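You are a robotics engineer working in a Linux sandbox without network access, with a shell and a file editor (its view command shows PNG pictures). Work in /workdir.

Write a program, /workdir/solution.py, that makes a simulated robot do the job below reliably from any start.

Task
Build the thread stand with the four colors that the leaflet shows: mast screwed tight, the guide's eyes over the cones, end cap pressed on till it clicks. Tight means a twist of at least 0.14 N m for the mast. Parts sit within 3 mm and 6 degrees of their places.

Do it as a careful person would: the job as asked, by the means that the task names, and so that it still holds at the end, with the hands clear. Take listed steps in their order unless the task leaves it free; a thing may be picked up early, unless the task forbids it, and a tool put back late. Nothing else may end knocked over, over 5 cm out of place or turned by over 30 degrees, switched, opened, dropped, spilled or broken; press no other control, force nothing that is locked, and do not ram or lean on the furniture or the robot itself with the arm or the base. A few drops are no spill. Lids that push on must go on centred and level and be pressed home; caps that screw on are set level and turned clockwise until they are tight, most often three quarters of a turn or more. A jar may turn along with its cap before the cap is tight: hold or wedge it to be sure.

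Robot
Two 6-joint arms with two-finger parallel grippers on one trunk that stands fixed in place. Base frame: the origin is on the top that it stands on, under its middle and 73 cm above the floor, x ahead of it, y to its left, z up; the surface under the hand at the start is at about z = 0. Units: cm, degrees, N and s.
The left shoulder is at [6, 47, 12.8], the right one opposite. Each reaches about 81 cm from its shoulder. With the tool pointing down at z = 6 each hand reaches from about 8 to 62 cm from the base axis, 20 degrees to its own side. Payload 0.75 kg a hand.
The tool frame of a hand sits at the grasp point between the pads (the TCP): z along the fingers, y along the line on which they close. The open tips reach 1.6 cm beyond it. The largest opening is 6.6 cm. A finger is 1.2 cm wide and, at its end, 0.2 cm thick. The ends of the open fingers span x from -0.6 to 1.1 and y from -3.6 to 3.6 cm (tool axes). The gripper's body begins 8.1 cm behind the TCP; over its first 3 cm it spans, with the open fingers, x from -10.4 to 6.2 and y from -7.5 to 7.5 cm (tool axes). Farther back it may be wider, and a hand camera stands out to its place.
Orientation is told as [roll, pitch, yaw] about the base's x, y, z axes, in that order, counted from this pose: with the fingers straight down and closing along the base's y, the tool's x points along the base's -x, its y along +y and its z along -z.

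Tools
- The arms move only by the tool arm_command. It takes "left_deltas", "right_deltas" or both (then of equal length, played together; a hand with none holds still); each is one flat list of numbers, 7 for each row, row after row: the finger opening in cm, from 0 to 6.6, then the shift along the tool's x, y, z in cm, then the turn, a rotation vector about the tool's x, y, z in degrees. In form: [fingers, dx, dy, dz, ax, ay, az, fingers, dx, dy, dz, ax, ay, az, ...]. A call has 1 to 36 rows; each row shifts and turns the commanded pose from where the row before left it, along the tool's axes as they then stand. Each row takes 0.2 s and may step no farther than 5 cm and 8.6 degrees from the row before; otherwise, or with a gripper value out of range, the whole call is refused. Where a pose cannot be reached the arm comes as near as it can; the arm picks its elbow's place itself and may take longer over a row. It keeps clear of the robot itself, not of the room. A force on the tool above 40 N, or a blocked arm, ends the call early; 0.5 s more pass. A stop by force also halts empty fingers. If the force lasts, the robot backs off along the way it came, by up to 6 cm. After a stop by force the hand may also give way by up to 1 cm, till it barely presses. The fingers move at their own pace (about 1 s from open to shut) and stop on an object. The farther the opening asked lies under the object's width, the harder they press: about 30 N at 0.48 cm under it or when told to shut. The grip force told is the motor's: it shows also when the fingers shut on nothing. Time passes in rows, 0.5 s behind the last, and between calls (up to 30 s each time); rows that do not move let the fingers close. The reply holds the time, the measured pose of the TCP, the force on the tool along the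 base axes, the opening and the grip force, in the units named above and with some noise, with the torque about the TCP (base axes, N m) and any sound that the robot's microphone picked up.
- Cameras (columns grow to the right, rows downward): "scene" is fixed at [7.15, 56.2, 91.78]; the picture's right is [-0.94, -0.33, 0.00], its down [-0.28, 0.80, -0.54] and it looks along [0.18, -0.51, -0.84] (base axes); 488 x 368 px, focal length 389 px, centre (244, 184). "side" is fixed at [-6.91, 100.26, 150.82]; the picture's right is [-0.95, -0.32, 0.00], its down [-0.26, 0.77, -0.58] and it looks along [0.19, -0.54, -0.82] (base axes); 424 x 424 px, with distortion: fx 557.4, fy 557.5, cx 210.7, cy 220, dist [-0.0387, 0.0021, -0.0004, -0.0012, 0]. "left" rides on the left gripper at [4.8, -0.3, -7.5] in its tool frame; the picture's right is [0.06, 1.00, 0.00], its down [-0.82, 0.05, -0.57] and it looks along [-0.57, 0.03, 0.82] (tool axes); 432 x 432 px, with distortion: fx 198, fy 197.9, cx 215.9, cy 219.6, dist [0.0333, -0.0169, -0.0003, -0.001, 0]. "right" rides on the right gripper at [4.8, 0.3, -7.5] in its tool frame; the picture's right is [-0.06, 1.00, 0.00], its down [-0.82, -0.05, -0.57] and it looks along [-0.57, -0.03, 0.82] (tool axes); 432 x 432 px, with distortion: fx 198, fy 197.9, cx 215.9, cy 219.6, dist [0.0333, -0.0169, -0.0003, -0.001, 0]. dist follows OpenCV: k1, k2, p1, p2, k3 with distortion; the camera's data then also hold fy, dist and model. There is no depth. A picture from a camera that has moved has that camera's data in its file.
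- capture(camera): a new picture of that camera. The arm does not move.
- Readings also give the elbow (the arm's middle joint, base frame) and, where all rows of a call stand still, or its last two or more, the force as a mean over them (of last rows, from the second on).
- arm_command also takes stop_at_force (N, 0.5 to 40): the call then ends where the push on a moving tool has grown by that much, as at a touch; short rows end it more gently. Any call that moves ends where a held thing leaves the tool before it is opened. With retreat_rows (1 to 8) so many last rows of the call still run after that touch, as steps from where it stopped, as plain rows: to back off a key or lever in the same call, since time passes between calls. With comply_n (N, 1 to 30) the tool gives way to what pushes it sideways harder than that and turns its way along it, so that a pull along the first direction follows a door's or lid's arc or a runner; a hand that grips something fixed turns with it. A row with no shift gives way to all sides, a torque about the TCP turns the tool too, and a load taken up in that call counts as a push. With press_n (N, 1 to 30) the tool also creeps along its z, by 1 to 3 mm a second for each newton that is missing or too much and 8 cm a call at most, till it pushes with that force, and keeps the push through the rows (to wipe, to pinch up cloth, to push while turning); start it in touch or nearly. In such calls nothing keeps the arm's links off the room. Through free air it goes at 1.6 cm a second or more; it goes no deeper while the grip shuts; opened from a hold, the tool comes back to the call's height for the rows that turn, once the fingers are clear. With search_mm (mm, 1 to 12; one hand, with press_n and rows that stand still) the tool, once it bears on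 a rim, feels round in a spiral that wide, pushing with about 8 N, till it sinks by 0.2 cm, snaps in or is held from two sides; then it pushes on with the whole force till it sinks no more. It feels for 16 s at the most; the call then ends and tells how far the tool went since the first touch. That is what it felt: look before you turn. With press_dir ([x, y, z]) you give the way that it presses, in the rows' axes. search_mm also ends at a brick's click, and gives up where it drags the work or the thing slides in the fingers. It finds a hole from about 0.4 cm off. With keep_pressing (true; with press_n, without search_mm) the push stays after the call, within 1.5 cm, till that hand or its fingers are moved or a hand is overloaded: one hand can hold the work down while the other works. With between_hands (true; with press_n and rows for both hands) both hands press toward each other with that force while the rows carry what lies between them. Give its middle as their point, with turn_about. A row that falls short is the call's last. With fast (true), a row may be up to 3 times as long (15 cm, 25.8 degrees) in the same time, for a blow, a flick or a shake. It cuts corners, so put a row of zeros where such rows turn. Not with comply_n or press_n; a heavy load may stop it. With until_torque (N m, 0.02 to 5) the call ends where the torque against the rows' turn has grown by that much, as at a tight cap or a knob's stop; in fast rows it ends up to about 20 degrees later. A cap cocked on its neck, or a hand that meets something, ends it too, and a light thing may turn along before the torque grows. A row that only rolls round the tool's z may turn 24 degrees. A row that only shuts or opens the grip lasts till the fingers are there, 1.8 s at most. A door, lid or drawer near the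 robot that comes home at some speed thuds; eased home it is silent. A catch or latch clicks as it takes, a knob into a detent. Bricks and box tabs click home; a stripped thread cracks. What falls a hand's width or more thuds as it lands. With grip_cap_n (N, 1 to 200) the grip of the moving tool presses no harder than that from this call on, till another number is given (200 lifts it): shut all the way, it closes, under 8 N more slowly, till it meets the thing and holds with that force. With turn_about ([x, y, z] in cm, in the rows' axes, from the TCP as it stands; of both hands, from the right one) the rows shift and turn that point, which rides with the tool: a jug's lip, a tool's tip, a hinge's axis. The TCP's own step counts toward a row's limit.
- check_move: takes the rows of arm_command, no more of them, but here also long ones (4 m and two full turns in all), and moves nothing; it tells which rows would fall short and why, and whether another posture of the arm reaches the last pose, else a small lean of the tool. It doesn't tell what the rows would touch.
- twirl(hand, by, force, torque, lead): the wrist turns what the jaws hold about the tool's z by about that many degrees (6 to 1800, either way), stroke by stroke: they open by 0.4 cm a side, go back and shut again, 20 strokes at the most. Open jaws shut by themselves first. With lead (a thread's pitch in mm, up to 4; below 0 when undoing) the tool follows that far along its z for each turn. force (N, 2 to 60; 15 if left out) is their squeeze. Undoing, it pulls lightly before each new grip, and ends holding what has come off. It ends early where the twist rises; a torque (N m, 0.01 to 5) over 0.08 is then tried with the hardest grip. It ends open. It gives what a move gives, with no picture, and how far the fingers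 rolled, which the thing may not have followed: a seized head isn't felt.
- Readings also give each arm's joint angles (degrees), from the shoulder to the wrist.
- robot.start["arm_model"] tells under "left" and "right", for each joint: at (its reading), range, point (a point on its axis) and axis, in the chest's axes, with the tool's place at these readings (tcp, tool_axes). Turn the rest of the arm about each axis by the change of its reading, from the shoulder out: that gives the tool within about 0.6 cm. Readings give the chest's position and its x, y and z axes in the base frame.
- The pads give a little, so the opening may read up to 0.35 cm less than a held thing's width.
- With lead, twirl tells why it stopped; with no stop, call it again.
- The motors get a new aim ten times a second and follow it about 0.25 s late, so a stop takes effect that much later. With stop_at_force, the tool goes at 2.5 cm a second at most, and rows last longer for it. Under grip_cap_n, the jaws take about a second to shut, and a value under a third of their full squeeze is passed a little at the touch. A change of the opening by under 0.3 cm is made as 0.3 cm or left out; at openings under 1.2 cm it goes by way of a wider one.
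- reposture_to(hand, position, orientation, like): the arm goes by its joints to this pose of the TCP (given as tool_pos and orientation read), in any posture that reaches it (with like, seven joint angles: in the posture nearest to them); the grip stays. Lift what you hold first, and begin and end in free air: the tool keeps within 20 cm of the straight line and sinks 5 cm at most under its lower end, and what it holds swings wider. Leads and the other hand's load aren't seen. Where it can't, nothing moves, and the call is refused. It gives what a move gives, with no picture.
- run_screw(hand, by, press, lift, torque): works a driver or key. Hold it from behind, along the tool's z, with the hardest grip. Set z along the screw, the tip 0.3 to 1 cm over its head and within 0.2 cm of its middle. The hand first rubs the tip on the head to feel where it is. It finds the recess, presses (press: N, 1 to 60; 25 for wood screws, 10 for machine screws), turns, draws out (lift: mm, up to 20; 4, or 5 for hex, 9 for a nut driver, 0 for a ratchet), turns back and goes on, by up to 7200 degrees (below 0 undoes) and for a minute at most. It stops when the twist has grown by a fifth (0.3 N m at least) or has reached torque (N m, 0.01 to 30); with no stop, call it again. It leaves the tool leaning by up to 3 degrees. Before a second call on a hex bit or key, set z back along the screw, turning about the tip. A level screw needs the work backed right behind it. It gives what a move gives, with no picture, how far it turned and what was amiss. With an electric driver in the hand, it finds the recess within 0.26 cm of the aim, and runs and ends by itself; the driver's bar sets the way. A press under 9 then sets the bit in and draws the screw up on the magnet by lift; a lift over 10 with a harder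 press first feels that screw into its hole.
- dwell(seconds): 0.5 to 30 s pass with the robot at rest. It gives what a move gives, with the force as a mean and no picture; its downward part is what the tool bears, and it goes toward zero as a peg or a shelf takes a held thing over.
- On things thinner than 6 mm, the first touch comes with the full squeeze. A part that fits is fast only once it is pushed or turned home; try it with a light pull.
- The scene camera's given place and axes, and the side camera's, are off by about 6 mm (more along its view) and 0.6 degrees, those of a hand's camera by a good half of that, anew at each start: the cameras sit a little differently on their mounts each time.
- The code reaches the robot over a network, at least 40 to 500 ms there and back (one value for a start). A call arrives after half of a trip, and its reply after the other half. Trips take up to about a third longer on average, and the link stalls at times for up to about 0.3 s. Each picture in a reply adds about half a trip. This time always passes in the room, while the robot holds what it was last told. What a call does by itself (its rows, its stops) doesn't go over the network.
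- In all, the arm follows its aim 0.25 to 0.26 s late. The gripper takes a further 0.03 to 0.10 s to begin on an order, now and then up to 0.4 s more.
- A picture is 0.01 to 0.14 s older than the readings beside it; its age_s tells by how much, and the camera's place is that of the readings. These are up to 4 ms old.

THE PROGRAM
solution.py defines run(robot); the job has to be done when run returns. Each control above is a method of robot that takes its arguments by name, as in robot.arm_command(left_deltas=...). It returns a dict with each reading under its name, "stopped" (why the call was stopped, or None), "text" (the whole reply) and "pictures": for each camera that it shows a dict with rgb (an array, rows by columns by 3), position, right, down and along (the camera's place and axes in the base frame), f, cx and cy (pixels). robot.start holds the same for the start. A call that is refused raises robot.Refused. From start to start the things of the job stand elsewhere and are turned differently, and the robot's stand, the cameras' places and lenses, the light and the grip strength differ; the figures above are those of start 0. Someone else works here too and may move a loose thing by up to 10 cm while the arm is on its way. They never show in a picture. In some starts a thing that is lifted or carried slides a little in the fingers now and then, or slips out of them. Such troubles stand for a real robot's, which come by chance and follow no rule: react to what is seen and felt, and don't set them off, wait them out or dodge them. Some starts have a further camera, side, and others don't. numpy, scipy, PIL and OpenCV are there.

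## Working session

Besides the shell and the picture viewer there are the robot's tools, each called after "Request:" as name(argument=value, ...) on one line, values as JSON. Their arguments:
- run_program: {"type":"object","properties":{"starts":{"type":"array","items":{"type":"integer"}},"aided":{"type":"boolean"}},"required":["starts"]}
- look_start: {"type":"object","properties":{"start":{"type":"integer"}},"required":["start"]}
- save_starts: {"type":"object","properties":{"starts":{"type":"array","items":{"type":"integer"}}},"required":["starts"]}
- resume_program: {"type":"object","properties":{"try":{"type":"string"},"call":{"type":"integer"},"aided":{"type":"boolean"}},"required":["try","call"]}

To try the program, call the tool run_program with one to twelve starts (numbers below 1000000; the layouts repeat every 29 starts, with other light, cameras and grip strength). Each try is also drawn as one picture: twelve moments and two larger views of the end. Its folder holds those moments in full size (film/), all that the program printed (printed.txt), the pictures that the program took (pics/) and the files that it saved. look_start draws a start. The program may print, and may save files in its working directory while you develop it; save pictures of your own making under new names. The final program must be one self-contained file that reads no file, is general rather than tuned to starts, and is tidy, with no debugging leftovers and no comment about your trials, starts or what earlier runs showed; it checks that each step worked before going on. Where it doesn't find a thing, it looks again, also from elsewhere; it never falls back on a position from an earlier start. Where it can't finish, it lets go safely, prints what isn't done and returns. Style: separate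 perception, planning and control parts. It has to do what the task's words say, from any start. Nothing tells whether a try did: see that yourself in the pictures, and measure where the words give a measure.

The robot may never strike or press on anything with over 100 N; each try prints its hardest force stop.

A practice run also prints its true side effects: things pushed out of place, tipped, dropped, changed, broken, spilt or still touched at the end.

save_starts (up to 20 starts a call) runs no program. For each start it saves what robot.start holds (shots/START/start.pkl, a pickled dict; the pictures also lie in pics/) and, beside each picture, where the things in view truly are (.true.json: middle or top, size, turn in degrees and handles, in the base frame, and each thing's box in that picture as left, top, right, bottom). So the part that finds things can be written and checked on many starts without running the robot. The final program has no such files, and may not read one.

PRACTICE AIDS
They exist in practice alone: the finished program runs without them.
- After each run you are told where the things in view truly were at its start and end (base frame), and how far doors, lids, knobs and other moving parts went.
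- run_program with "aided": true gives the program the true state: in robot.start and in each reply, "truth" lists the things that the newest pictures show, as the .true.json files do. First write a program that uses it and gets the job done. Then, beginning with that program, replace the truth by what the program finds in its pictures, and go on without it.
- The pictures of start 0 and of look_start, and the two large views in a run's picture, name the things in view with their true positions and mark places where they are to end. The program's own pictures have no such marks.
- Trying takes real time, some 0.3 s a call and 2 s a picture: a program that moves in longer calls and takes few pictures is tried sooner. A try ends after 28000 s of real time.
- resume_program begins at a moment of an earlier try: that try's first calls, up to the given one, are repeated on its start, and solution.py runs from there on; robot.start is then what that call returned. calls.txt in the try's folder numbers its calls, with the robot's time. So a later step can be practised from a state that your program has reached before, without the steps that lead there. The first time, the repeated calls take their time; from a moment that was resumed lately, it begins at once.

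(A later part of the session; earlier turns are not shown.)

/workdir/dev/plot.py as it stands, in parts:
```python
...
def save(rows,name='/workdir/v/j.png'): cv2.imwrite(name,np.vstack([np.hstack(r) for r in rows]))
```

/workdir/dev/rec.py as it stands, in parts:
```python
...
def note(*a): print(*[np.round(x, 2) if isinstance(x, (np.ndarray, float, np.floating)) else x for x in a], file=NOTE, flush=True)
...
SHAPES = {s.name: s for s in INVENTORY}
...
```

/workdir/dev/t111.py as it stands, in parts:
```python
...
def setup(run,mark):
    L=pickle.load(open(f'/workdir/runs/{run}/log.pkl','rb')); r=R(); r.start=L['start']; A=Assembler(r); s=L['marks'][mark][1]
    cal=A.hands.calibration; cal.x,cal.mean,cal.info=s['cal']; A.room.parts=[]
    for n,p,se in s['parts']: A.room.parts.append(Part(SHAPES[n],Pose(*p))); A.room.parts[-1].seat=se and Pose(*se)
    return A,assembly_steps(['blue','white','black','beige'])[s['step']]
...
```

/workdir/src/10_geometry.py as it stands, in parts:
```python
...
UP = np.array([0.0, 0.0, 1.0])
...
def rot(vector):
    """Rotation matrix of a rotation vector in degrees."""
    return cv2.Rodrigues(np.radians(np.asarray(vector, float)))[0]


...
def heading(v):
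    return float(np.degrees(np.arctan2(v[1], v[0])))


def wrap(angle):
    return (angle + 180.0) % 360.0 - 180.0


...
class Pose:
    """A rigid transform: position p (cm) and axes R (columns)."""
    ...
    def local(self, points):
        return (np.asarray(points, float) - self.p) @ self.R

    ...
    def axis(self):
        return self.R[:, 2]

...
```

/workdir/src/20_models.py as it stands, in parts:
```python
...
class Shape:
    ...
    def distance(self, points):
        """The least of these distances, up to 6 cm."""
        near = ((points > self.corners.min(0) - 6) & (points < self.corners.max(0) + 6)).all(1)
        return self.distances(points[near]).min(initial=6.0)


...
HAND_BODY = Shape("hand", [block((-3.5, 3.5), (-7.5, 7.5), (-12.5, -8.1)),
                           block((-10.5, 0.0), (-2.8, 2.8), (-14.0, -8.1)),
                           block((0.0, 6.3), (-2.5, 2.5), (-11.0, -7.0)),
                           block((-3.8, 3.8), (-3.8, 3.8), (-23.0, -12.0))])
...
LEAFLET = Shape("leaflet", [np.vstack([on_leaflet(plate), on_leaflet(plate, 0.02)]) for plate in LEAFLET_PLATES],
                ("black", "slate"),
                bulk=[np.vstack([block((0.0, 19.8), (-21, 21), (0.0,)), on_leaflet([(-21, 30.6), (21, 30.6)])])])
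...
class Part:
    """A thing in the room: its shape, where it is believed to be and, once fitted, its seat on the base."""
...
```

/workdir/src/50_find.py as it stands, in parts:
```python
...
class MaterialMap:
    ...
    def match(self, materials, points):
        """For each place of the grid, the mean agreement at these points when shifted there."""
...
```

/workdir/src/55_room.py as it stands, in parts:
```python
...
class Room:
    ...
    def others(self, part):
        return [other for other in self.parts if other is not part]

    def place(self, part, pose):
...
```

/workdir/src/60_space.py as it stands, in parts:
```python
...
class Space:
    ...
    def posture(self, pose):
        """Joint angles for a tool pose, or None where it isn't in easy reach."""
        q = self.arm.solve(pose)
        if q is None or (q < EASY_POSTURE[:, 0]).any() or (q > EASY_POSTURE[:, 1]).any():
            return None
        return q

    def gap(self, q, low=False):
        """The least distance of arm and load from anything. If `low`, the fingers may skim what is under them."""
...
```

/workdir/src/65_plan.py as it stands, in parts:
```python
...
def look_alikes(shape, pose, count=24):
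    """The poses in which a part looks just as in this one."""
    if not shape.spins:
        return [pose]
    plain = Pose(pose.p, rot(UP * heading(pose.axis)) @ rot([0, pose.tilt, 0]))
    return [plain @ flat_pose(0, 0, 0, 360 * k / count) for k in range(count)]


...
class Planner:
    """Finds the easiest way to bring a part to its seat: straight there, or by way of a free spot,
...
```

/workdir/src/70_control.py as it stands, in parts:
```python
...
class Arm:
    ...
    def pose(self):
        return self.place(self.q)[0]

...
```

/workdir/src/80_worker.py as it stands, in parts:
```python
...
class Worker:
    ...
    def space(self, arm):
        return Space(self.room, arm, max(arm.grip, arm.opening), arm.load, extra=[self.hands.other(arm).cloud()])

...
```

```bash
cd /workdir; grep -c "^DROP " runs/053_*/note.txt | tr '\n' ' '; cd dev && cat > t113.py <<'EOF'
from t111 import *
import re
def state(run,stepno):
    """room as of the last survey within a step"""
    A,step=setup(run,'step%d'%stepno)
    txt=open(f'/workdir/runs/{run}/note.txt').read()
    seg=txt.split('STEP %d '%stepno)[1].split('\nSTEP ')[0].split('STOCK')[-1].split('\n')[1:]
    seats=[p for p in A.room.parts if p.seat]; parts=[]
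    for l in seg:
        m=re.match(r'   ([a-z ]+) p\[(.*)\] t([\d.]+)/(-?\d+) y(-?[\d.]+)',l)
        if not m: break
        p=np.array(m[2].split(),float); t,az,y=float(m[3]),float(m[4]),float(m[5]); sh=SHAPES[m[1]]
        if sh.spins: R=rot(UP*az)@rot([0,t,0])
        else:
            R0=rot(np.array([-np.sin(np.radians(az)),np.cos(np.radians(az)),0])*t); k=min(np.arange(0,360,.5),key=lambda k:abs(wrap(heading((R0@rot(UP*k))[:,0])-y))); R=R0@rot(UP*k)
        part=Part(sh,Pose(p,R))
        for s in seats:
            if s.shape is sh and np.linalg.norm(s.pose.p-p)<1.2: part.seat=s.seat
        parts.append(part)
    A.room.parts=parts; return A,step
CASES=[('053_start4',4),('053_start5',4),('053_start9',4),('053_start9',5),('053_start18',3),('053_start23',3),('053_start23',9),('053_start25',10),('053_start11',10),('053_start1',10)]
def why(sp,q,room,part):
    tool,joints=sp.arm.place(q); out=[]
    for o in room.others(part):
        if o.shape is LEAFLET: g=LEAFLET.distance(o.pose.local(np.vstack([tool(HAND_BODY.corners),tool(sp.fingers.corners)])))-.5; out.append((g,'leaflet')); continue
        l=tool.local(o.pose(o.shape.cloud)); out+= [(HAND_BODY.distance(l),'body-'+o.shape.name),(sp.fingers.distance(l)+.6,'fing-'+o.shape.name)]
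    return '%.1f %s'%min(out)
if __name__=='__main__':
  for run,k in CASES:
    A,step=state(run,k); P=Planner(A.room,A.arms,step)
    print(run,k,len(A.room.parts),[(p.pose.p.round(1),round(p.pose.tilt),round(heading(p.pose.axis))) for p in P.candidates])
    for part in P.candidates:
        R=[]
        for arm in A.arms:
            for hold in list(step.handling.holds)+list(step.handling.across):
                sp=P.space(arm,hold.wide,part)
                for a in look_alikes(step.shape,part.pose):
                    t=a@hold.pose
                    if abs(t.R[2,1])<.4 and t.axis[2]<-.6 and sp.posture(t) is not None:
                        q=sp.posture(t); R.append((sp.gap(q,True),arm.hand,round(hold.lean),why(sp,q,A.room,part)))
        for r in sorted(R,reverse=True)[:3]: print('     %.1f'%r[0],*r[1:])
EOF
OMP_NUM_THREADS=1 python3 t113.py
```

```text
runs/053_start1/note.txt:4 runs/053_start11/note.txt:4 runs/053_start12/note.txt:4 runs/053_start18/note.txt:3 runs/053_start21/note.txt:4 runs/053_start23/note.txt:3 runs/053_start25/note.txt:4 runs/053_start4/note.txt:3 runs/053_start5/note.txt:4 runs/053_start9/note.txt:4 053_start4 4 15 [(array([ 38.4, -27.4,   3.8]), 96, 165)]
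     -0.1 right 125 0.3 fing-beige cone
     -0.1 right 125 0.3 fing-beige cone
     -0.2 right 110 -0.2 body-red cone
053_start5 4 15 [(array([ 33.8, -22.4,   3.7]), 96, -100)]
     -0.1 right 95 -0.1 fing-red cone
     -0.2 right 80 -0.1 fing-red cone
     -0.2 right 80 -0.1 fing-red cone
053_start9 4 15 [(array([ 30.4, -17.4,   3.7]), 96, -79)]
     0.1 right 44 0.1 fing-red cone
     -0.0 right 52 -0.0 fing-red cone
     -0.1 right 52 -0.1 fing-red cone
053_start9 5 14 []
053_start18 3 14 []
053_start23 3 15 [(array([36.3, 19.9,  3.5]), 108, -43)]
     0.4 left 68 0.4 fing-thread guide
     0.4 left 110 0.4 fing-thread guide
     0.4 left 95 0.4 fing-thread guide
053_start23 9 15 [(array([28.2, 28.1,  2.9]), 8, -31)]
     0.2 left 40 0.2 fing-beige cone
     0.1 left 40 0.1 fing-beige cone
     0.1 left 30 0.1 fing-beige cone
053_start25 10 15 [(array([51. , 25.2,  2. ]), 180, -8)]
     -0.4 left 142 -0.4 leaflet
     -0.4 left 142 -0.4 leaflet
     -0.6 left 142 -0.6 leaflet
053_start11 10 15 [(array([26.4, 18.4,  2. ]), 90, -139)]
     1.1 left 55 1.1 body-beige cone
     1.1 left 142 1.5 fing-base
     1.1 left 55 1.1 body-beige cone
053_start1 10 15 [(array([32.3, 15.1,  2. ]), 90, 5)]
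     0.6 left 55 0.6 fing-base
     0.6 left 55 0.6 fing-base
     -0.2 left 68 -0.1 body-beige cone
```

```bash
cd /workdir && ls runs/053_start4/film | tail -4; python3 - <<'EOF'
from PIL import Image
ims=[Image.open(f'/workdir/runs/053_start{s}/film.png').crop((0,600,1280,1000)) for s in (4,9,23,1)]
W=Image.new('RGB',(1280,1600))
for i,im in enumerate(ims): W.paste(im,(0,400*i))
W.save('/workdir/dev/v/drops.png')
EOF
```

```text
08_796s.png
09_938s.png
10_1097s.png
11_1218s.pngTraceback (most recent call last):
  File "<stdin>", line 5, in <module>
    fp = builtins.open(filename, "w+b")
FileNotFoundError: [Errno 2] No such file or directory: '/workdir/dev/v/drops.png'
```

View /workdir/dev/v/drops.png

```text
The path /workdir/dev/v/drops.png does not exist. Please provide a valid path.
```

```bash
cd /workdir && wc -l src/*.py && ls runs | tail -15 && cat dev/t113.py
```

```text
    14 src/00_head.py
   165 src/10_geometry.py
   161 src/20_models.py
   370 src/30_camera.py
   180 src/40_fit.py
   188 src/50_find.py
   192 src/55_room.py
   147 src/60_space.py
   334 src/65_plan.py
   168 src/70_control.py
   197 src/80_worker.py
   292 src/85_job.py
    18 src/90_run.py
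  2426 total
050_start166
050_start168
050_start169
051_start162
052_start159
053_start1
053_start11
053_start12
053_start18
053_start21
053_start23
053_start25
053_start4
053_start5
053_start9
from t111 import *
import re
def state(run,stepno):
    """room as of the last survey within a step"""
    A,step=setup(run,'step%d'%stepno)
    txt=open(f'/workdir/runs/{run}/note.txt').read()
    seg=txt.split('STEP %d '%stepno)[1].split('\nSTEP ')[0].split('STOCK')[-1].split('\n')[1:]
    seats=[p for p in A.room.parts if p.seat]; parts=[]
    for l in seg:
        m=re.match(r'   ([a-z ]+) p\[(.*)\] t([\d.]+)/(-?\d+) y(-?[\d.]+)',l)
        if not m: break
        p=np.array(m[2].split(),float); t,az,y=float(m[3]),float(m[4]),float(m[5]); sh=SHAPES[m[1]]
        if sh.spins: R=rot(UP*az)@rot([0,t,0])
        else:
            R0=rot(np.array([-np.sin(np.radians(az)),np.cos(np.radians(az)),0])*t); k=min(np.arange(0,360,.5),key=lambda k:abs(wrap(heading((R0@rot(UP*k))[:,0])-y))); R=R0@rot(UP*k)
        part=Part(sh,Pose(p,R))
        for s in seats:
            if s.shape is sh and np.linalg.norm(s.pose.p-p)<1.2: part.seat=s.seat
        parts.append(part)
    A.room.parts=parts; return A,step
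CASES=[('053_start4',4),('053_start5',4),('053_start9',4),('053_start9',5),('053_start18',3),('053_start23',3),('053_start23',9),('053_start25',10),('053_start11',10),('053_start1',10)]
def why(sp,q,room,part):
    tool,joints=sp.arm.place(q); out=[]
    for o in room.others(part):
        if o.shape is LEAFLET: g=LEAFLET.distance(o.pose.local(np.vstack([tool(HAND_BODY.corners),tool(sp.fingers.corners)])))-.5; out.append((g,'leaflet')); continue
        l=tool.local(o.pose(o.shape.cloud)); out+= [(HAND_BODY.distance(l),'body-'+o.shape.name),(sp.fingers.distance(l)+.6,'fing-'+o.shape.name)]
    return '%.1f %s'%min(out)
if __name__=='__main__':
  for run,k in CASES:
    A,step=state(run,k); P=Planner(A.room,A.arms,step)
    print(run,k,len(A.room.parts),[(p.pose.p.round(1),round(p.pose.tilt),round(heading(p.pose.axis))) for p in P.candidates])
    for part in P.candidates:
        R=[]
        for arm in A.arms:
            for hold in list(step.handling.holds)+list(step.handling.across):
                sp=P.space(arm,hold.wide,part)
                for a in look_alikes(step.shape,part.pose):
                    t=a@hold.pose
                    if abs(t.R[2,1])<.4 and t.axis[2]<-.6 and sp.posture(t) is not None:
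                        q=sp.posture(t); R.append((sp.gap(q,True),arm.hand,round(hold.lean),why(sp,q,A.room,part)))
        for r in sorted(R,reverse=True)[:3]: print('     %.1f'%r[0],*r[1:])
```

```bash
cd /workdir && cat src/65_plan.py
```

```text
# ======================================================================================
# Planning: steps, holds and relays
# ======================================================================================
LIFT = 4.0
HOVER = 1.6


class Hold:
    """The tool's pose on a part, the part's width between the pads, and how little it is liked."""

    def __init__(self, pose, width, cost=0.0):
        self.pose, self.width = pose, width
        self.lean = angle_between(pose.axis, -UP)
        self.cost = cost + (self.lean / 15) ** 2
        self.wide, self.loose = min(width + 2.1, FULL_OPENING), min(width + 1.4, FULL_OPENING)


def held(load, width):
    """The hold that the hand has on its load."""
    pose = load.pose.inverse()
    return Hold(flat_pose(0, 0, 0, 90 - heading(pose.R[:, 1])) @ pose if load.shape.spins else pose, width)


def round_holds(height, width, leans, back=0.0, cost=0.0):
    return [Hold(tool_pose(UP * height, 0, lean) @ Pose((0, 0, -back)), width, cost) for lean in leans]


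def guide_holds(y, width, cost=0.0):
    """Holds across the guide's stem or hub, as low as the finger tips allow. The camera should look
    at it steeply and from the hub's side, or else the bar hides much."""
    holds = []
    for yaw, lean in itertools.product((90, -90), np.radians(range(-40, 41, 10))):
        pose = tool_pose((0, y, 0.25 + 1.6 * np.cos(lean) + 0.65 * abs(np.sin(lean))), yaw, np.degrees(lean))
        flatness = max(0, np.degrees(lean) - 10) / 12
        holds.append(Hold(pose.shifted(pose.axis * [0, -0.6, 0]), width, cost + flatness ** 2 + (1 + flatness) * (yaw == 90)))
    return holds


class Handling:
    """How a sort of part is held and fitted. It meets its pin `entry` above its seat and goes on if it is
    within `play` of it, in a hold that leans by `lean` at most. Set down tipped by up to `slack`, it rights
    itself. `relay` is the cost of setting it down on its way. The holds `across` it only serve to shift it
    when it has fallen over where no other hold gets at it."""

    def __init__(self, holds, entry, play, lean, slack, relay=6.0, across=()):
        self.holds, self.across = holds, across
        self.entry, self.play, self.lean, self.slack, self.relay = entry, play, lean, slack, relay


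ACROSS = (-110, -95, -80, -68, 68, 80, 95, 110)
HANDLING = {
    HOLDER: Handling(round_holds(2.4, 3.8, (0, 10, 20, 30, 40), 0.2) + round_holds(2.0, 3.9, (-60, 60)), 6.2, 0.18, 43, 22,
                     across=round_holds(2.4, 3.8, ACROSS, 0.4) + round_holds(0.3, 5.3, (-142, 142))),
    MAST: Handling(round_holds(19.6, 2.5, (0, 8, 15, 22, 30)), 0.86, 0.11, 36, 0, relay=40.0),
    GUIDE: Handling(guide_holds(-2.9, 1.2) + guide_holds(0.0, 2.6, 3.0), 2.55, 0.14, 50, 0),
    CAP: Handling(round_holds(1.0, 2.1, (0, 10, 20, 30, -55, 55), 1.05), 1.15, 0.16, 38, 22,
                  across=round_holds(1.0, 2.1, ACROSS + (-142, 142), 1.05)),
    **{cone: Handling(round_holds(7.2, 4.4, (0, 10, 20, 30, 40, 48)) + round_holds(6.5, 4.4, (-52, -44, 44, 52), cost=1.0),
                      5.75, 0.5, 58, 8, across=round_holds(6.2, 4.5, ACROSS + (-125, 125), 0.2))
       for cone in CONES.values()},
}
# The low edge of the shut finger tips on the cap's middle (off it, the cap binds); the fingers astride the guide's bar.
DOME_HOLDS = [Hold(tool_pose(UP * CAP_HEIGHT, yaw, lean) @ Pose((-1.1, 0, -1.6)), 0.0)
              for yaw in range(0, 360, 20) for lean in (10, 20, 30)]
BAR_HOLDS = [Hold(tool_pose((x, -4.9, 1.2), yaw, lean), 1.0)
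             for x in (-8.5, 8.5) for yaw in (0, 180) for lean in range(-30, 31, 15)]


class Search:
    """Where a pin may really be, as offsets from where it is seen, after each miss."""
    OFFSETS = block(np.linspace(-0.8, 0.8, 41), np.linspace(-0.8, 0.8, 41), (0,))

    def __init__(self, play):
        self.play, self.odds = play, (1 + np.sum(self.OFFSETS ** 2, 1) / (1.5 * play) ** 2) ** -2

    def missed(self, offset):
        self.odds *= 1 - 0.7 * np.exp(-np.sum((self.OFFSETS - offset)[:, :2] ** 2, 1) / self.play ** 2)

    def likeliest(self):
        return self.OFFSETS[ndimage.gaussian_filter(self.odds.reshape(41, 41), 2.5).argmax()]


class Step:
    """Fitting one part: its seat on the base, and the part that it goes onto."""

    def __init__(self, shape, on_support, support=BASE, support_seat=(0, 0, 0)):
        self.shape, self.on_support, self.support = shape, on_support, support
        self.seat, self.handling = Pose(on_support + support_seat), HANDLING[shape]

    def stations(self, base):
        """Poses of the part on its pin, from the seat upward."""
        return [base @ self.seat.raised(height) for height in np.arange(0, self.handling.entry, 1.0)]

    def accepts(self, base, pose):
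        """Whether a part at this pose sits on the seat."""
        at = (base @ self.seat).inverse() @ pose
        wobble = 0.06 * self.seat.p[2]
        return (np.hypot(*at.p[:2]) < 0.45 + wobble and -0.9 < at.p[2] < (0.8 if self.shape is CAP else 0.45)
                and at.tilt < (4 if self.shape is MAST else 9) and (self.shape.spins or abs(at.yaw) < 2.5))


def assembly_steps(colours):
    """The leaflet's steps in their order. The mast's seat is the start of its thread."""
    mast = BOSS + UP * MAST_SEATED
    return ([Step(HOLDER, pin + UP * 0.1) for pin in PINS]
            + [Step(CONES[colour], pin + UP * 0.55) for colour, pin in zip(colours, PINS)]
            + [Step(MAST, BOSS + UP * MAST_STARTED), Step(GUIDE, UP * COLLAR[1], MAST, mast),
               Step(CAP, UP * HUB_HEIGHT, GUIDE, mast + UP * COLLAR[1])])


def look_alikes(shape, pose, count=24):
    """The poses in which a part looks just as in this one."""
    if not shape.spins:
        return [pose]
    plain = Pose(pose.p, rot(UP * heading(pose.axis)) @ rot([0, pose.tilt, 0]))
    return [plain @ flat_pose(0, 0, 0, 360 * k / count) for k in range(count)]


def cheapest(options):
    return min(options, key=lambda option: option[0], default=(np.inf,))


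class Planner:
    """Finds the easiest way to bring a part to its seat: straight there, or by way of a free spot,
    where it changes hands or holds."""

    def __init__(self, room, arms, step):
        self.room, self.arms, self.step, self.shape = room, arms, step, step.shape
        self.seat = room.one(BASE).pose @ step.seat
        self.candidates = [part for part in room.all(self.shape) if not part.seat]
        self.lone = self.candidates[0] if len(self.candidates) == 1 else None
        self.space = functools.cache(lambda arm, opening, ignore: Space(room, arm, opening, ignore=ignore))
        self.fitting, self.from_spot = functools.cache(self._fitting), functools.cache(self._from_spot)

    def lift(self, pose):
        """The shift that frees a part, also from its pin."""
        on_pin = np.hypot(*self.seat.local(pose.p)[:2]) < 2 and self.seat.local(pose.p)[2] > -1
        return self.seat.axis * (self.step.handling.entry + HOVER) if on_pin else UP * LIFT

    def taking(self, arm, hold, pose, part, count=24, limit=np.inf):
        """(cost, tool pose) for picking a part up."""
        tools = [alike @ hold.pose for alike in look_alikes(self.shape, pose, count)]
        options = [((pose.tilt > 45) * (angle_between(tool.axis, -UP) / 25) ** 2, tool)
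                   for tool in tools if abs(tool.R[2, 1]) < 0.4 and tool.axis[2] < -0.6]
        return self.space(arm, hold.wide, part).best(options, self.lift(pose), limit)

    def _fitting(self, arm, hold):
        """(cost, tool pose) for putting a held part on its seat."""
        if hold.lean > self.step.handling.lean:
            return np.inf, None
        options = [(hold.cost, alike @ hold.pose) for alike in look_alikes(self.shape, self.seat)]
        return self.space(arm, hold.loose, self.lone).best(options, self.seat.axis * (self.step.handling.entry + HOVER))

    def setting(self, arm, hold, spot, limit):
        """(cost, tool pose) for setting a held part down on a spot, tipped if the hold leans far."""
        tipped = min(self.step.handling.slack, max(0, hold.lean - 36)) * np.sign(hold.pose.axis[0])
        pose = Pose(R=rot([0, tipped, 0]))
        tips = (pose @ hold.pose)(finger_shape(round(hold.loose, 1)).corners)
        tool = pose.raised(-min(pose(self.shape.corners)[:, 2].min(), tips[:, 2].min() - 0.1)) @ hold.pose
        options = [(hold.cost / 4, alike @ tool) for alike in look_alikes(self.shape, spot, 12)]
        return self.space(arm, hold.loose, self.lone).best(options, UP * LIFT, limit)

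    def has_room(self, pose):
        """Whether the part would have even ground under it in this pose, and room all round."""
        outline = pose(self.shape.corners[::3])[:, None] + ring(1.5, 0.0, count=4)
        obstacles = self.space(self.arms[0], FULL_OPENING, self.lone).obstacles
        return (np.ptp(ground_height(self.room.board, outline)) == 0 and outline[..., 0].min() > 9
                and self.shape.distance(pose.local(obstacles)) > 2.0)

    def spots(self):
        """Free upright poses on the board, or on the table before it; the nearest to the seat first."""
        board, yaws = self.room.board, [0] if self.shape.spins else range(0, 360, 30)
        poses = [board @ flat_pose(x, y, 0, yaw)
                 for x in (-21, -18, -9, -6, -3, 0, 3, 6, 9) for y in range(-36, 37, 4) for yaw in yaws]
        poses = [pose.raised(ground_height(board, pose.p) - pose.p[2]) for pose in poses]
        return sorted(filter(self.has_room, poses), key=lambda pose: flat_distance(pose.p, self.seat.p))

    def finishes(self):
        """The arms and holds that can fit the part, the best first: (cost, arm, hold)."""
        options = [(self.fitting(arm, hold)[0], arm, hold) for arm in self.arms for hold in self.step.handling.holds]
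        return sorted((option for option in options if option[0] < np.inf), key=lambda option: option[0])

    def _from_spot(self, spot):
        best = self.finishes[0][0] + 12
        for cost, arm, hold in self.finishes:
            if cost < best:
                best = min(best, cost + self.taking(arm, hold, spot, self.lone, 12, best - cost)[0])
        return best if best < self.finishes[0][0] + 12 else np.inf

    def relaying(self, arm, hold, limit):
        """(cost, tool pose) for setting a held part down so that it gets to its seat from there."""
        best = (np.inf, None)
        floor = self.step.handling.relay + self.finishes[0][0] if self.finishes else np.inf
        for spot in self.spots if floor < limit and hold.lean < 75 else ():
            bound = min(limit, best[0] - 0.5) - floor
            cost, tool = self.setting(arm, hold, spot, bound) if bound > 0 else (np.inf, None)
            if tool:
                best = cheapest([best, (cost + self.step.handling.relay + self.from_spot(spot), tool)])
        return best

    def destination(self, arm, hold):
        """Where to take a held part: (tool pose, whether that is its seat)."""
        cost, tool = self.fitting(arm, hold)
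        relay = self.relaying(arm, hold, cost - 1)
        if min(cost, relay[0]) == np.inf:
            return self.aside(arm, hold), False
        return (relay[1], False) if relay[0] < cost - 1 else (tool, True)

    def laying(self, arm, hold):
        """Tool poses that lay a held part on its side where the usual holds get at it; easy ones first."""
        sides = [pose for pose in rest_poses(self.shape) if 45 < pose.tilt < 135]
        poses = [spot @ side for spot in self.spots[::2] for side in sides if self.has_room(spot @ side)]
        for limit, pose in itertools.product((7, 14), poses):
            tool = self.taking(arm, hold, pose, self.lone, 2, limit)[1]
            if tool and any(self.taking(other, usual, pose, self.lone, 2, limit)[1]
                            for other in self.arms for usual in self.step.handling.holds):
                yield tool

    def restings(self, arm, hold):
        """Tool poses that set a held part down on any free spot, upright unless it is held across."""
        standing = (self.setting(arm, hold, spot, np.inf)[1] for spot in self.spots if hold.lean < 75)
        return filter(None, itertools.chain(standing, self.laying(arm, hold)))

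    def aside(self, arm, hold):
        for tool in self.restings(arm, hold):
            return tool
        raise Trouble(f"there is no room to set the {self.shape.name} down")

    def takes(self, holds):
        """The ways to pick a part up in one of these holds, the best first: (cost, tool pose, part, arm, hold)."""
        takes = [(*self.taking(arm, hold, part.pose, part), part, arm, hold)
                 for part in self.candidates for arm in self.arms for hold in holds]
        return sorted((take for take in takes if take[1]), key=lambda take: take[0] + take[4].cost / 4)

    def grasp(self):
        """Which part to pick up and how: (part, arm, hold, tool pose)."""
        takes = self.takes(self.step.handling.holds)
        best = cheapest((cost + self.fitting(arm, hold)[0], part, arm, hold, tool) for cost, tool, part, arm, hold in takes)
        tried = set()
        for cost, tool, part, arm, hold in takes:
            if (arm, hold) not in tried:
                tried.add((arm, hold))
                best = cheapest([best, (cost + self.relaying(arm, hold, best[0] - cost - 0.5)[0], part, arm, hold, tool)])
        if best[0] < np.inf:
            return best[1:]
        for _, tool, part, arm, hold in self.takes(self.step.handling.across):
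            if any(self.restings(arm, hold)):
                return part, arm, hold, tool
        raise Trouble(f"there is no {self.shape.name} that can be brought to its seat")


def thread_axis(base, mast):
    """The frame that the mast turns in, from where its collar is seen, half way down the thread."""
    collar = base.local(mast(UP * np.mean(COLLAR)))
    return base @ Pose((*collar[:2], BOSS[2] + (MAST_STARTED + MAST_SEATED) / 2))


def strokes(space, axis, hold):
    """The clockwise turns, in steps of 10 degrees, that a hand can make round the mast: lists of tool poses."""
    runs, last = [[]], None
    for angle in range(0, 720, 10):
        tool = axis @ flat_pose(0, 0, 0, -angle) @ hold
        q = space.posture(tool)
        if q is None or q[2] < 27 or abs(q[3]) > 50 or abs(q[5]) > 160:
            runs, q = runs + [[]], None
        elif last is not None and np.abs(q - last).max() > 30:
            runs.append([tool])
        else:
            runs[-1].append(tool)
        last = q
    return runs


def stroke(space, axis, hold):
    return max(strokes(space, axis, hold), key=len)


def screwing_plan(room, arms, mast):
    """The arm and the hold that turn the mast best: (arm, hold)."""
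    options = []
    for arm, hold in itertools.product(arms, round_holds(19.4, 2.5, (0, 4, 8, 12, 16, 22, 30))):
        space = Space(room, arm, hold.wide, ignore=mast)
        tools = stroke(space, mast.pose, hold.pose)
        if len(tools) > 5 and space.backed(tools[len(tools) // 2]):
            worst = max(strain(space.posture(tool) * [1, 1, 1, 1, 1, 0]) for tool in tools)
            options.append((40 / len(tools) + hold.lean / 5 + worst, arm, hold))
    if not options:
        raise Trouble("no hand can turn the mast")
    return cheapest(options)[1:]


def touching_plan(room, arms, part, holds):
    """The arm and the hold, of these, in which a fitted part is best reached: (arm, hold)."""
    spaces = [Space(room, arm, holds[0].wide, ignore=part) for arm in arms]
    best = cheapest((space.best([(hold.cost, part.pose @ hold.pose)], UP)[0], space.arm, hold)
                    for space in spaces for hold in holds)
    if best[0] == np.inf:
        raise Trouble(f"no hand can reach the {part.shape.name}")
    return best[1:]


def side_views(space, point):
    """Up to three tool poses from which the hand's camera sees a point from close by and from different sides."""
    outward, found = heading(point - space.arm.chain.shoulder), []
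    for side in (-70, 0, 70):
        tools = [tool_pose(point, outward + side + turn, lean) @ Pose((-1, 0, -back))
                 for turn in (-20, 0, 20) for lean in (10, 25, 40) for back in (8, 12)]
        options = [(strain(q) + abs(tool.tilt - 155) / 15 + np.linalg.norm(tool.p - point) / 4, tool)
                   for tool in tools for q in [space.posture(tool)] if q is not None and space.gap(q) > 2.5]
        found += cheapest(options)[1:]
    return found


def peeks(space, view, part):
    """Shifts of the hand after which a part shows well past the fingers and their load, and a held
    mast's socket shows against a plain patch of the base; the best first."""
    def cost(shift):
        points, _ = contour(view, [part.pose(piece) - shift for piece in part.shape.pieces], in_front)
        return np.linalg.norm(shift) - min(len(points), 42) / 3

    def free(shift):
        ways = [space.posture(view.tool.shifted(shift * share)) for share in (0.5, 1.0)]
        return not shift.any() or all(q is not None and space.gap(q) > 0.8 for q in ways)

    in_front = blockers(view, [])
    if space.load.shape is MAST:
        shifts = sorted((PLAIN_PATCHES - backdrop(view, view.tool @ space.load.pose, part.pose)) @ part.pose.R.T, key=cost)
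        shifts += [shift + 0.7 * part.pose.R[:, 1] for shift in shifts] + [np.zeros(3)]
    else:
        reaches = (2.0, 4.0) if cost(np.zeros(3)) <= -14 else (1.5, 3.0, 4.5, 6.0, 8.0)
        shifts = sorted(np.vstack([np.zeros(3)] + [ring(reach, 0.0, count=int(3 * reach)) for reach in reaches]), key=cost)
    return itertools.islice(filter(free, shifts), 5)
```

```bash
cd /workdir && cat src/80_worker.py
```

```text
# ======================================================================================
# Control: looking, picking and placing
# ======================================================================================
# Tool poses (x, y, z, yaw, lean) of the left hand, mirrored for the right one, that overlook the table.
INNER_SURVEY = [(27, 17, 30, -35, 0), (31, 19, 30, -80, -12), (30, 24, 30, 100, 0)]
OUTER_SURVEY = [(26, 20, 30, 10, 15), (35, 30, 30, -20, -7), (36, 38, 31, 80, -5), (30, 47, 31, 30, -10),
                (38, 50, 30, -70, 12)]
PARKING = [(25, 36, 33, -20, 0), (24, 28, 35, -35, 0), (30, 44, 35, -10, 0), (32, 32, 38, -25, 0)]
EMPTY = 0.4  # fingers shut farther than this hold nothing


def mirrored(arm, spot, shift=(0, 0, 0)):
    x, y, z, yaw, lean = spot
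    side = 1 if arm.hand == "left" else -1
    return tool_pose(np.array([x, side * y, z]) + shift, side * yaw, lean)


class Worker:
    """Single moves of the hands among the parts."""

    def __init__(self, robot):
        self.hands = Hands(robot)
        self.arms, self.room = self.hands.arms, Room(self.hands.calibration)

    def space(self, arm):
        return Space(self.room, arm, max(arm.grip, arm.opening), arm.load, extra=[self.hands.other(arm).cloud()])

    def travel(self, arm, pose):
        space, goal = self.space(arm), pose and arm.solve(pose)
        if goal is not None and space.gap(goal, low=True) > 0.3:
            for clearance, speed in ((3.5, 3.6), (1.5, 2.2)):
                path = space.route(arm.q, goal, clearance)
                if path is not None:
                    self.hands.follow({arm: path}, speed)
                    return
        raise Trouble(f"there is no free way for the {arm.hand} hand")

    def slide(self, arm, *poses, speed=2.0, free=True):
        """Moves along straight lines."""
        path = [arm.line(start, goal) for start, goal in zip((arm.pose,) + poses, poses)]
        self.hands.follow({arm: np.vstack(path)}, speed, free)

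    def settle(self, arm, pose, tolerance):
        """Brings the fingers to where a pose has them, within a tolerance sideways."""
        for _ in range(4):
            miss = pose.p - arm.pose.p
            if np.hypot(*miss[:2]) < tolerance and abs(miss[2]) < 0.2:
                return
            self.hands.nudge(arm, miss, (0, 0, 0))

    def park(self, arm):
        spots, space = [mirrored(arm, spot) for spot in PARKING], self.space(arm)
        if min(np.linalg.norm(arm.pose.p - spot.p) for spot in spots) > 2:
            self.travel(arm, max(spots, key=lambda spot: min(space.gap(arm.solve(spot)), 4.0)))

    def back_off(self, arm):
        space = self.space(arm)
        pose = space.backed(arm.pose) or space.backed(arm.pose, BACK_OFF / 2)
        if pose:
            self.slide(arm, pose, speed=1.6, free=False)
            arm.resume()

    def look(self, arm):
        view = self.hands.look(arm)
        if arm.load:
            if arm.opening < EMPTY:
                raise Trouble(f"the {arm.load.shape.name} has slipped out of the fingers")
            if fit_load(view, arm.load, self.room.parts):
                arm.width = arm.opening
            arm.load.doubted = abs(arm.opening - arm.width) > 0.15 or arm.load.unseen > 1
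        self.room.check(view)
        return view

    def sweep(self, arms, spots, shift, take):
        """Pictures from survey poses, which lie above everything on the table."""
        views = []
        for spot in spots:
            self.hands.follow({arm: joint_path([arm.q, arm.solve(mirrored(arm, spot, shift))]) for arm in arms}, 4.2)
            views += [take(arm) for arm in arms]
        return views

    def first_survey(self):
        """Looks over the table, calibrates the arms on the board and finds the parts."""
        hands, calibration = self.hands, self.hands.calibration
        views = [hands.picture(arm) for arm in self.arms]
        hands.follow({arm: joint_path([arm.q, arm.q - [0, 10, 0, 0, 0, 0]]) for arm in self.arms})
        for shift in ((0, 0, 0), (2, 0, 2), (-2, 0, 1)):
            views += self.sweep(self.arms, INNER_SURVEY, np.array(shift), hands.picture)
            calibration.seed_board(views)
            views += self.sweep(self.arms, OUTER_SURVEY, shift + self.board_shift(), hands.picture)
            if calibration.solve(views) > 0.9:
                self.room.take_stock(views)
                return views
        raise Trouble("the arms can't be calibrated on the board")

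    def board_shift(self):
        return np.array([0.0, np.clip(self.room.board.p[1], -10, 10), 0.0])

    def survey(self, turn, step=None):
        """Looks over the table again with the empty hands, from other places for each turn."""
        arms = [arm for arm in self.arms if not arm.load]
        shift = np.array([(0, 0, 2), (3, 0, 2), (-2, 0, 3)][turn % 3])
        for arm in sorted(self.arms, key=lambda arm: abs(arm.pose.p[1])):
            self.park(arm)
        for arm in arms:
            arm.grip = FULL_OPENING
            self.travel(arm, mirrored(arm, INNER_SURVEY[0], shift))
        views = self.sweep(arms, INNER_SURVEY, shift, self.hands.look)
        views += self.sweep(arms, OUTER_SURVEY, shift + self.board_shift(), self.hands.look)
        self.room.take_stock(views, [arm.load.shape for arm in self.arms if arm.load], step)
        return views

    def inspect(self, part):
        """Tells from close by, and from several sides, how a small part lies."""
        arm = min(self.arms, key=lambda arm: flat_distance(arm.chain.shoulder, part.middle))
        self.park(self.hands.other(arm))
        arm.grip, views = FULL_OPENING, []
        for pose in side_views(self.space(arm), part.middle):
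            self.travel(arm, pose)
            views.append(self.look(arm))
        floor = np.r_[part.middle[:2], ground_height(self.room.board, part.middle)]
        self.room.parts.remove(part)
        fit = fit_resting(views, part.shape, [part.pose] + [pose.shifted(floor) for pose in rest_poses(part.shape)], self.room)
        if not fit.holds():
            raise Trouble(f"the {part.shape.name} is not where it was")
        part.pose = fit.pose
        self.room.parts.append(part)

    def pick(self, part, arm, hold, tool, lift):
        """Picks a part up, unless a last look shows that it has to be planned anew."""
        self.park(self.hands.other(arm))
        arm.grip, before = hold.wide, part.pose
        self.travel(arm, self.space(arm).backed(tool))
        views = [self.look(arm)]
        if not self.room.refit(part, views) and filling(views, part.shape, part.pose, self.room.others(part))[1] < 0.45:
            raise Trouble(f"the {part.shape.name} is not where it was")
        planned, tool = tool, part.pose @ before.inverse() @ tool
        if np.linalg.norm(tool.p - planned.p) > 1.0:
            return
        self.slide(arm, tool @ Pose((0, 0, -0.5)))
        self.settle(arm, tool, 0.18)
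        self.hands.set_grip(arm, 0)
        if abs(arm.opening - hold.width) > 0.7:
            raise Trouble(f"the fingers did not close on the {part.shape.name} as they should")
        self.take_over(arm, part, tool.p)
        righted = arm.pose.turned(rotvec(swing(part.pose.axis, lift)) * (part.shape is MAST), part.pose.p)
        self.slide(arm, righted, righted.shifted(lift), speed=1.2)
        self.look(arm)

    def take_over(self, arm, part, grasped):
        """Makes a part the arm's load. The fingers have centred its point `grasped` between them."""
        self.room.parts.remove(part)
        pose = (arm.pose.inverse() @ part.pose).shifted([0, -arm.pose.local(grasped)[1], 0])
        arm.load, arm.width = Part(part.shape, pose), arm.opening

    def release(self, arm, pose):
        """Lets go of the load, which should come to rest at a pose, and sees where it is."""
        part = Part(arm.load.shape, pose)
        self.hands.relax(arm)
        arm.load = None
        self.room.parts.append(part)
        self.hands.set_grip(arm, arm.opening + 1.5)
        arm.resume()
        self.back_off(arm)
        view = self.hands.look(arm)
        if not self.room.refit(part, [view]):
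            self.room.parts.remove(part)
            raise Trouble(f"the {part.shape.name} is not where it was put")
        return view

    def put_down(self, arm, tool):
        self.travel(arm, tool.raised(LIFT))
        self.look(arm)
        ground = ground_height(self.room.board, tool.p)
        tool = tool.raised(ground - (tool @ arm.load.pose)(arm.load.shape.corners)[:, 2].min())
        self.slide(arm, tool.raised(0.6))
        self.slide(arm, tool.raised(-0.35), speed=0.5, free=False)
        pose = arm.pose @ arm.load.pose
        self.release(arm, pose if pose.tilt > 45 else flat_pose(*pose.p[:2], ground, pose.yaw))

    def recover(self):
        """After trouble: forgets a load that is gone, opens empty hands and draws them clear."""
        self.hands.send({arm: arm.still() for arm in self.arms}, grip_cap_n=200)
        for arm in self.arms:
            if arm.opening < EMPTY:
                arm.load = None
            if not arm.load and arm.grip == 0:
                self.hands.relax(arm)
                self.hands.set_grip(arm, arm.opening + 2)
            if arm.load:
                fit_load(self.hands.look(arm), arm.load, self.room.parts)
            if arm.load and self.space(arm).gap(arm.q) < 1:
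                poses = [arm.pose.raised(height) for height in np.arange(0, HANDLING[arm.load.shape].entry + 3, 0.5)]
                self.slide(arm, [pose for pose in poses if arm.solve(pose) is not None][-1], speed=1.2, free=False)
            elif not arm.load and self.space(arm).gap(arm.q) < 2.5:
                self.back_off(arm)
            arm.resume()
```

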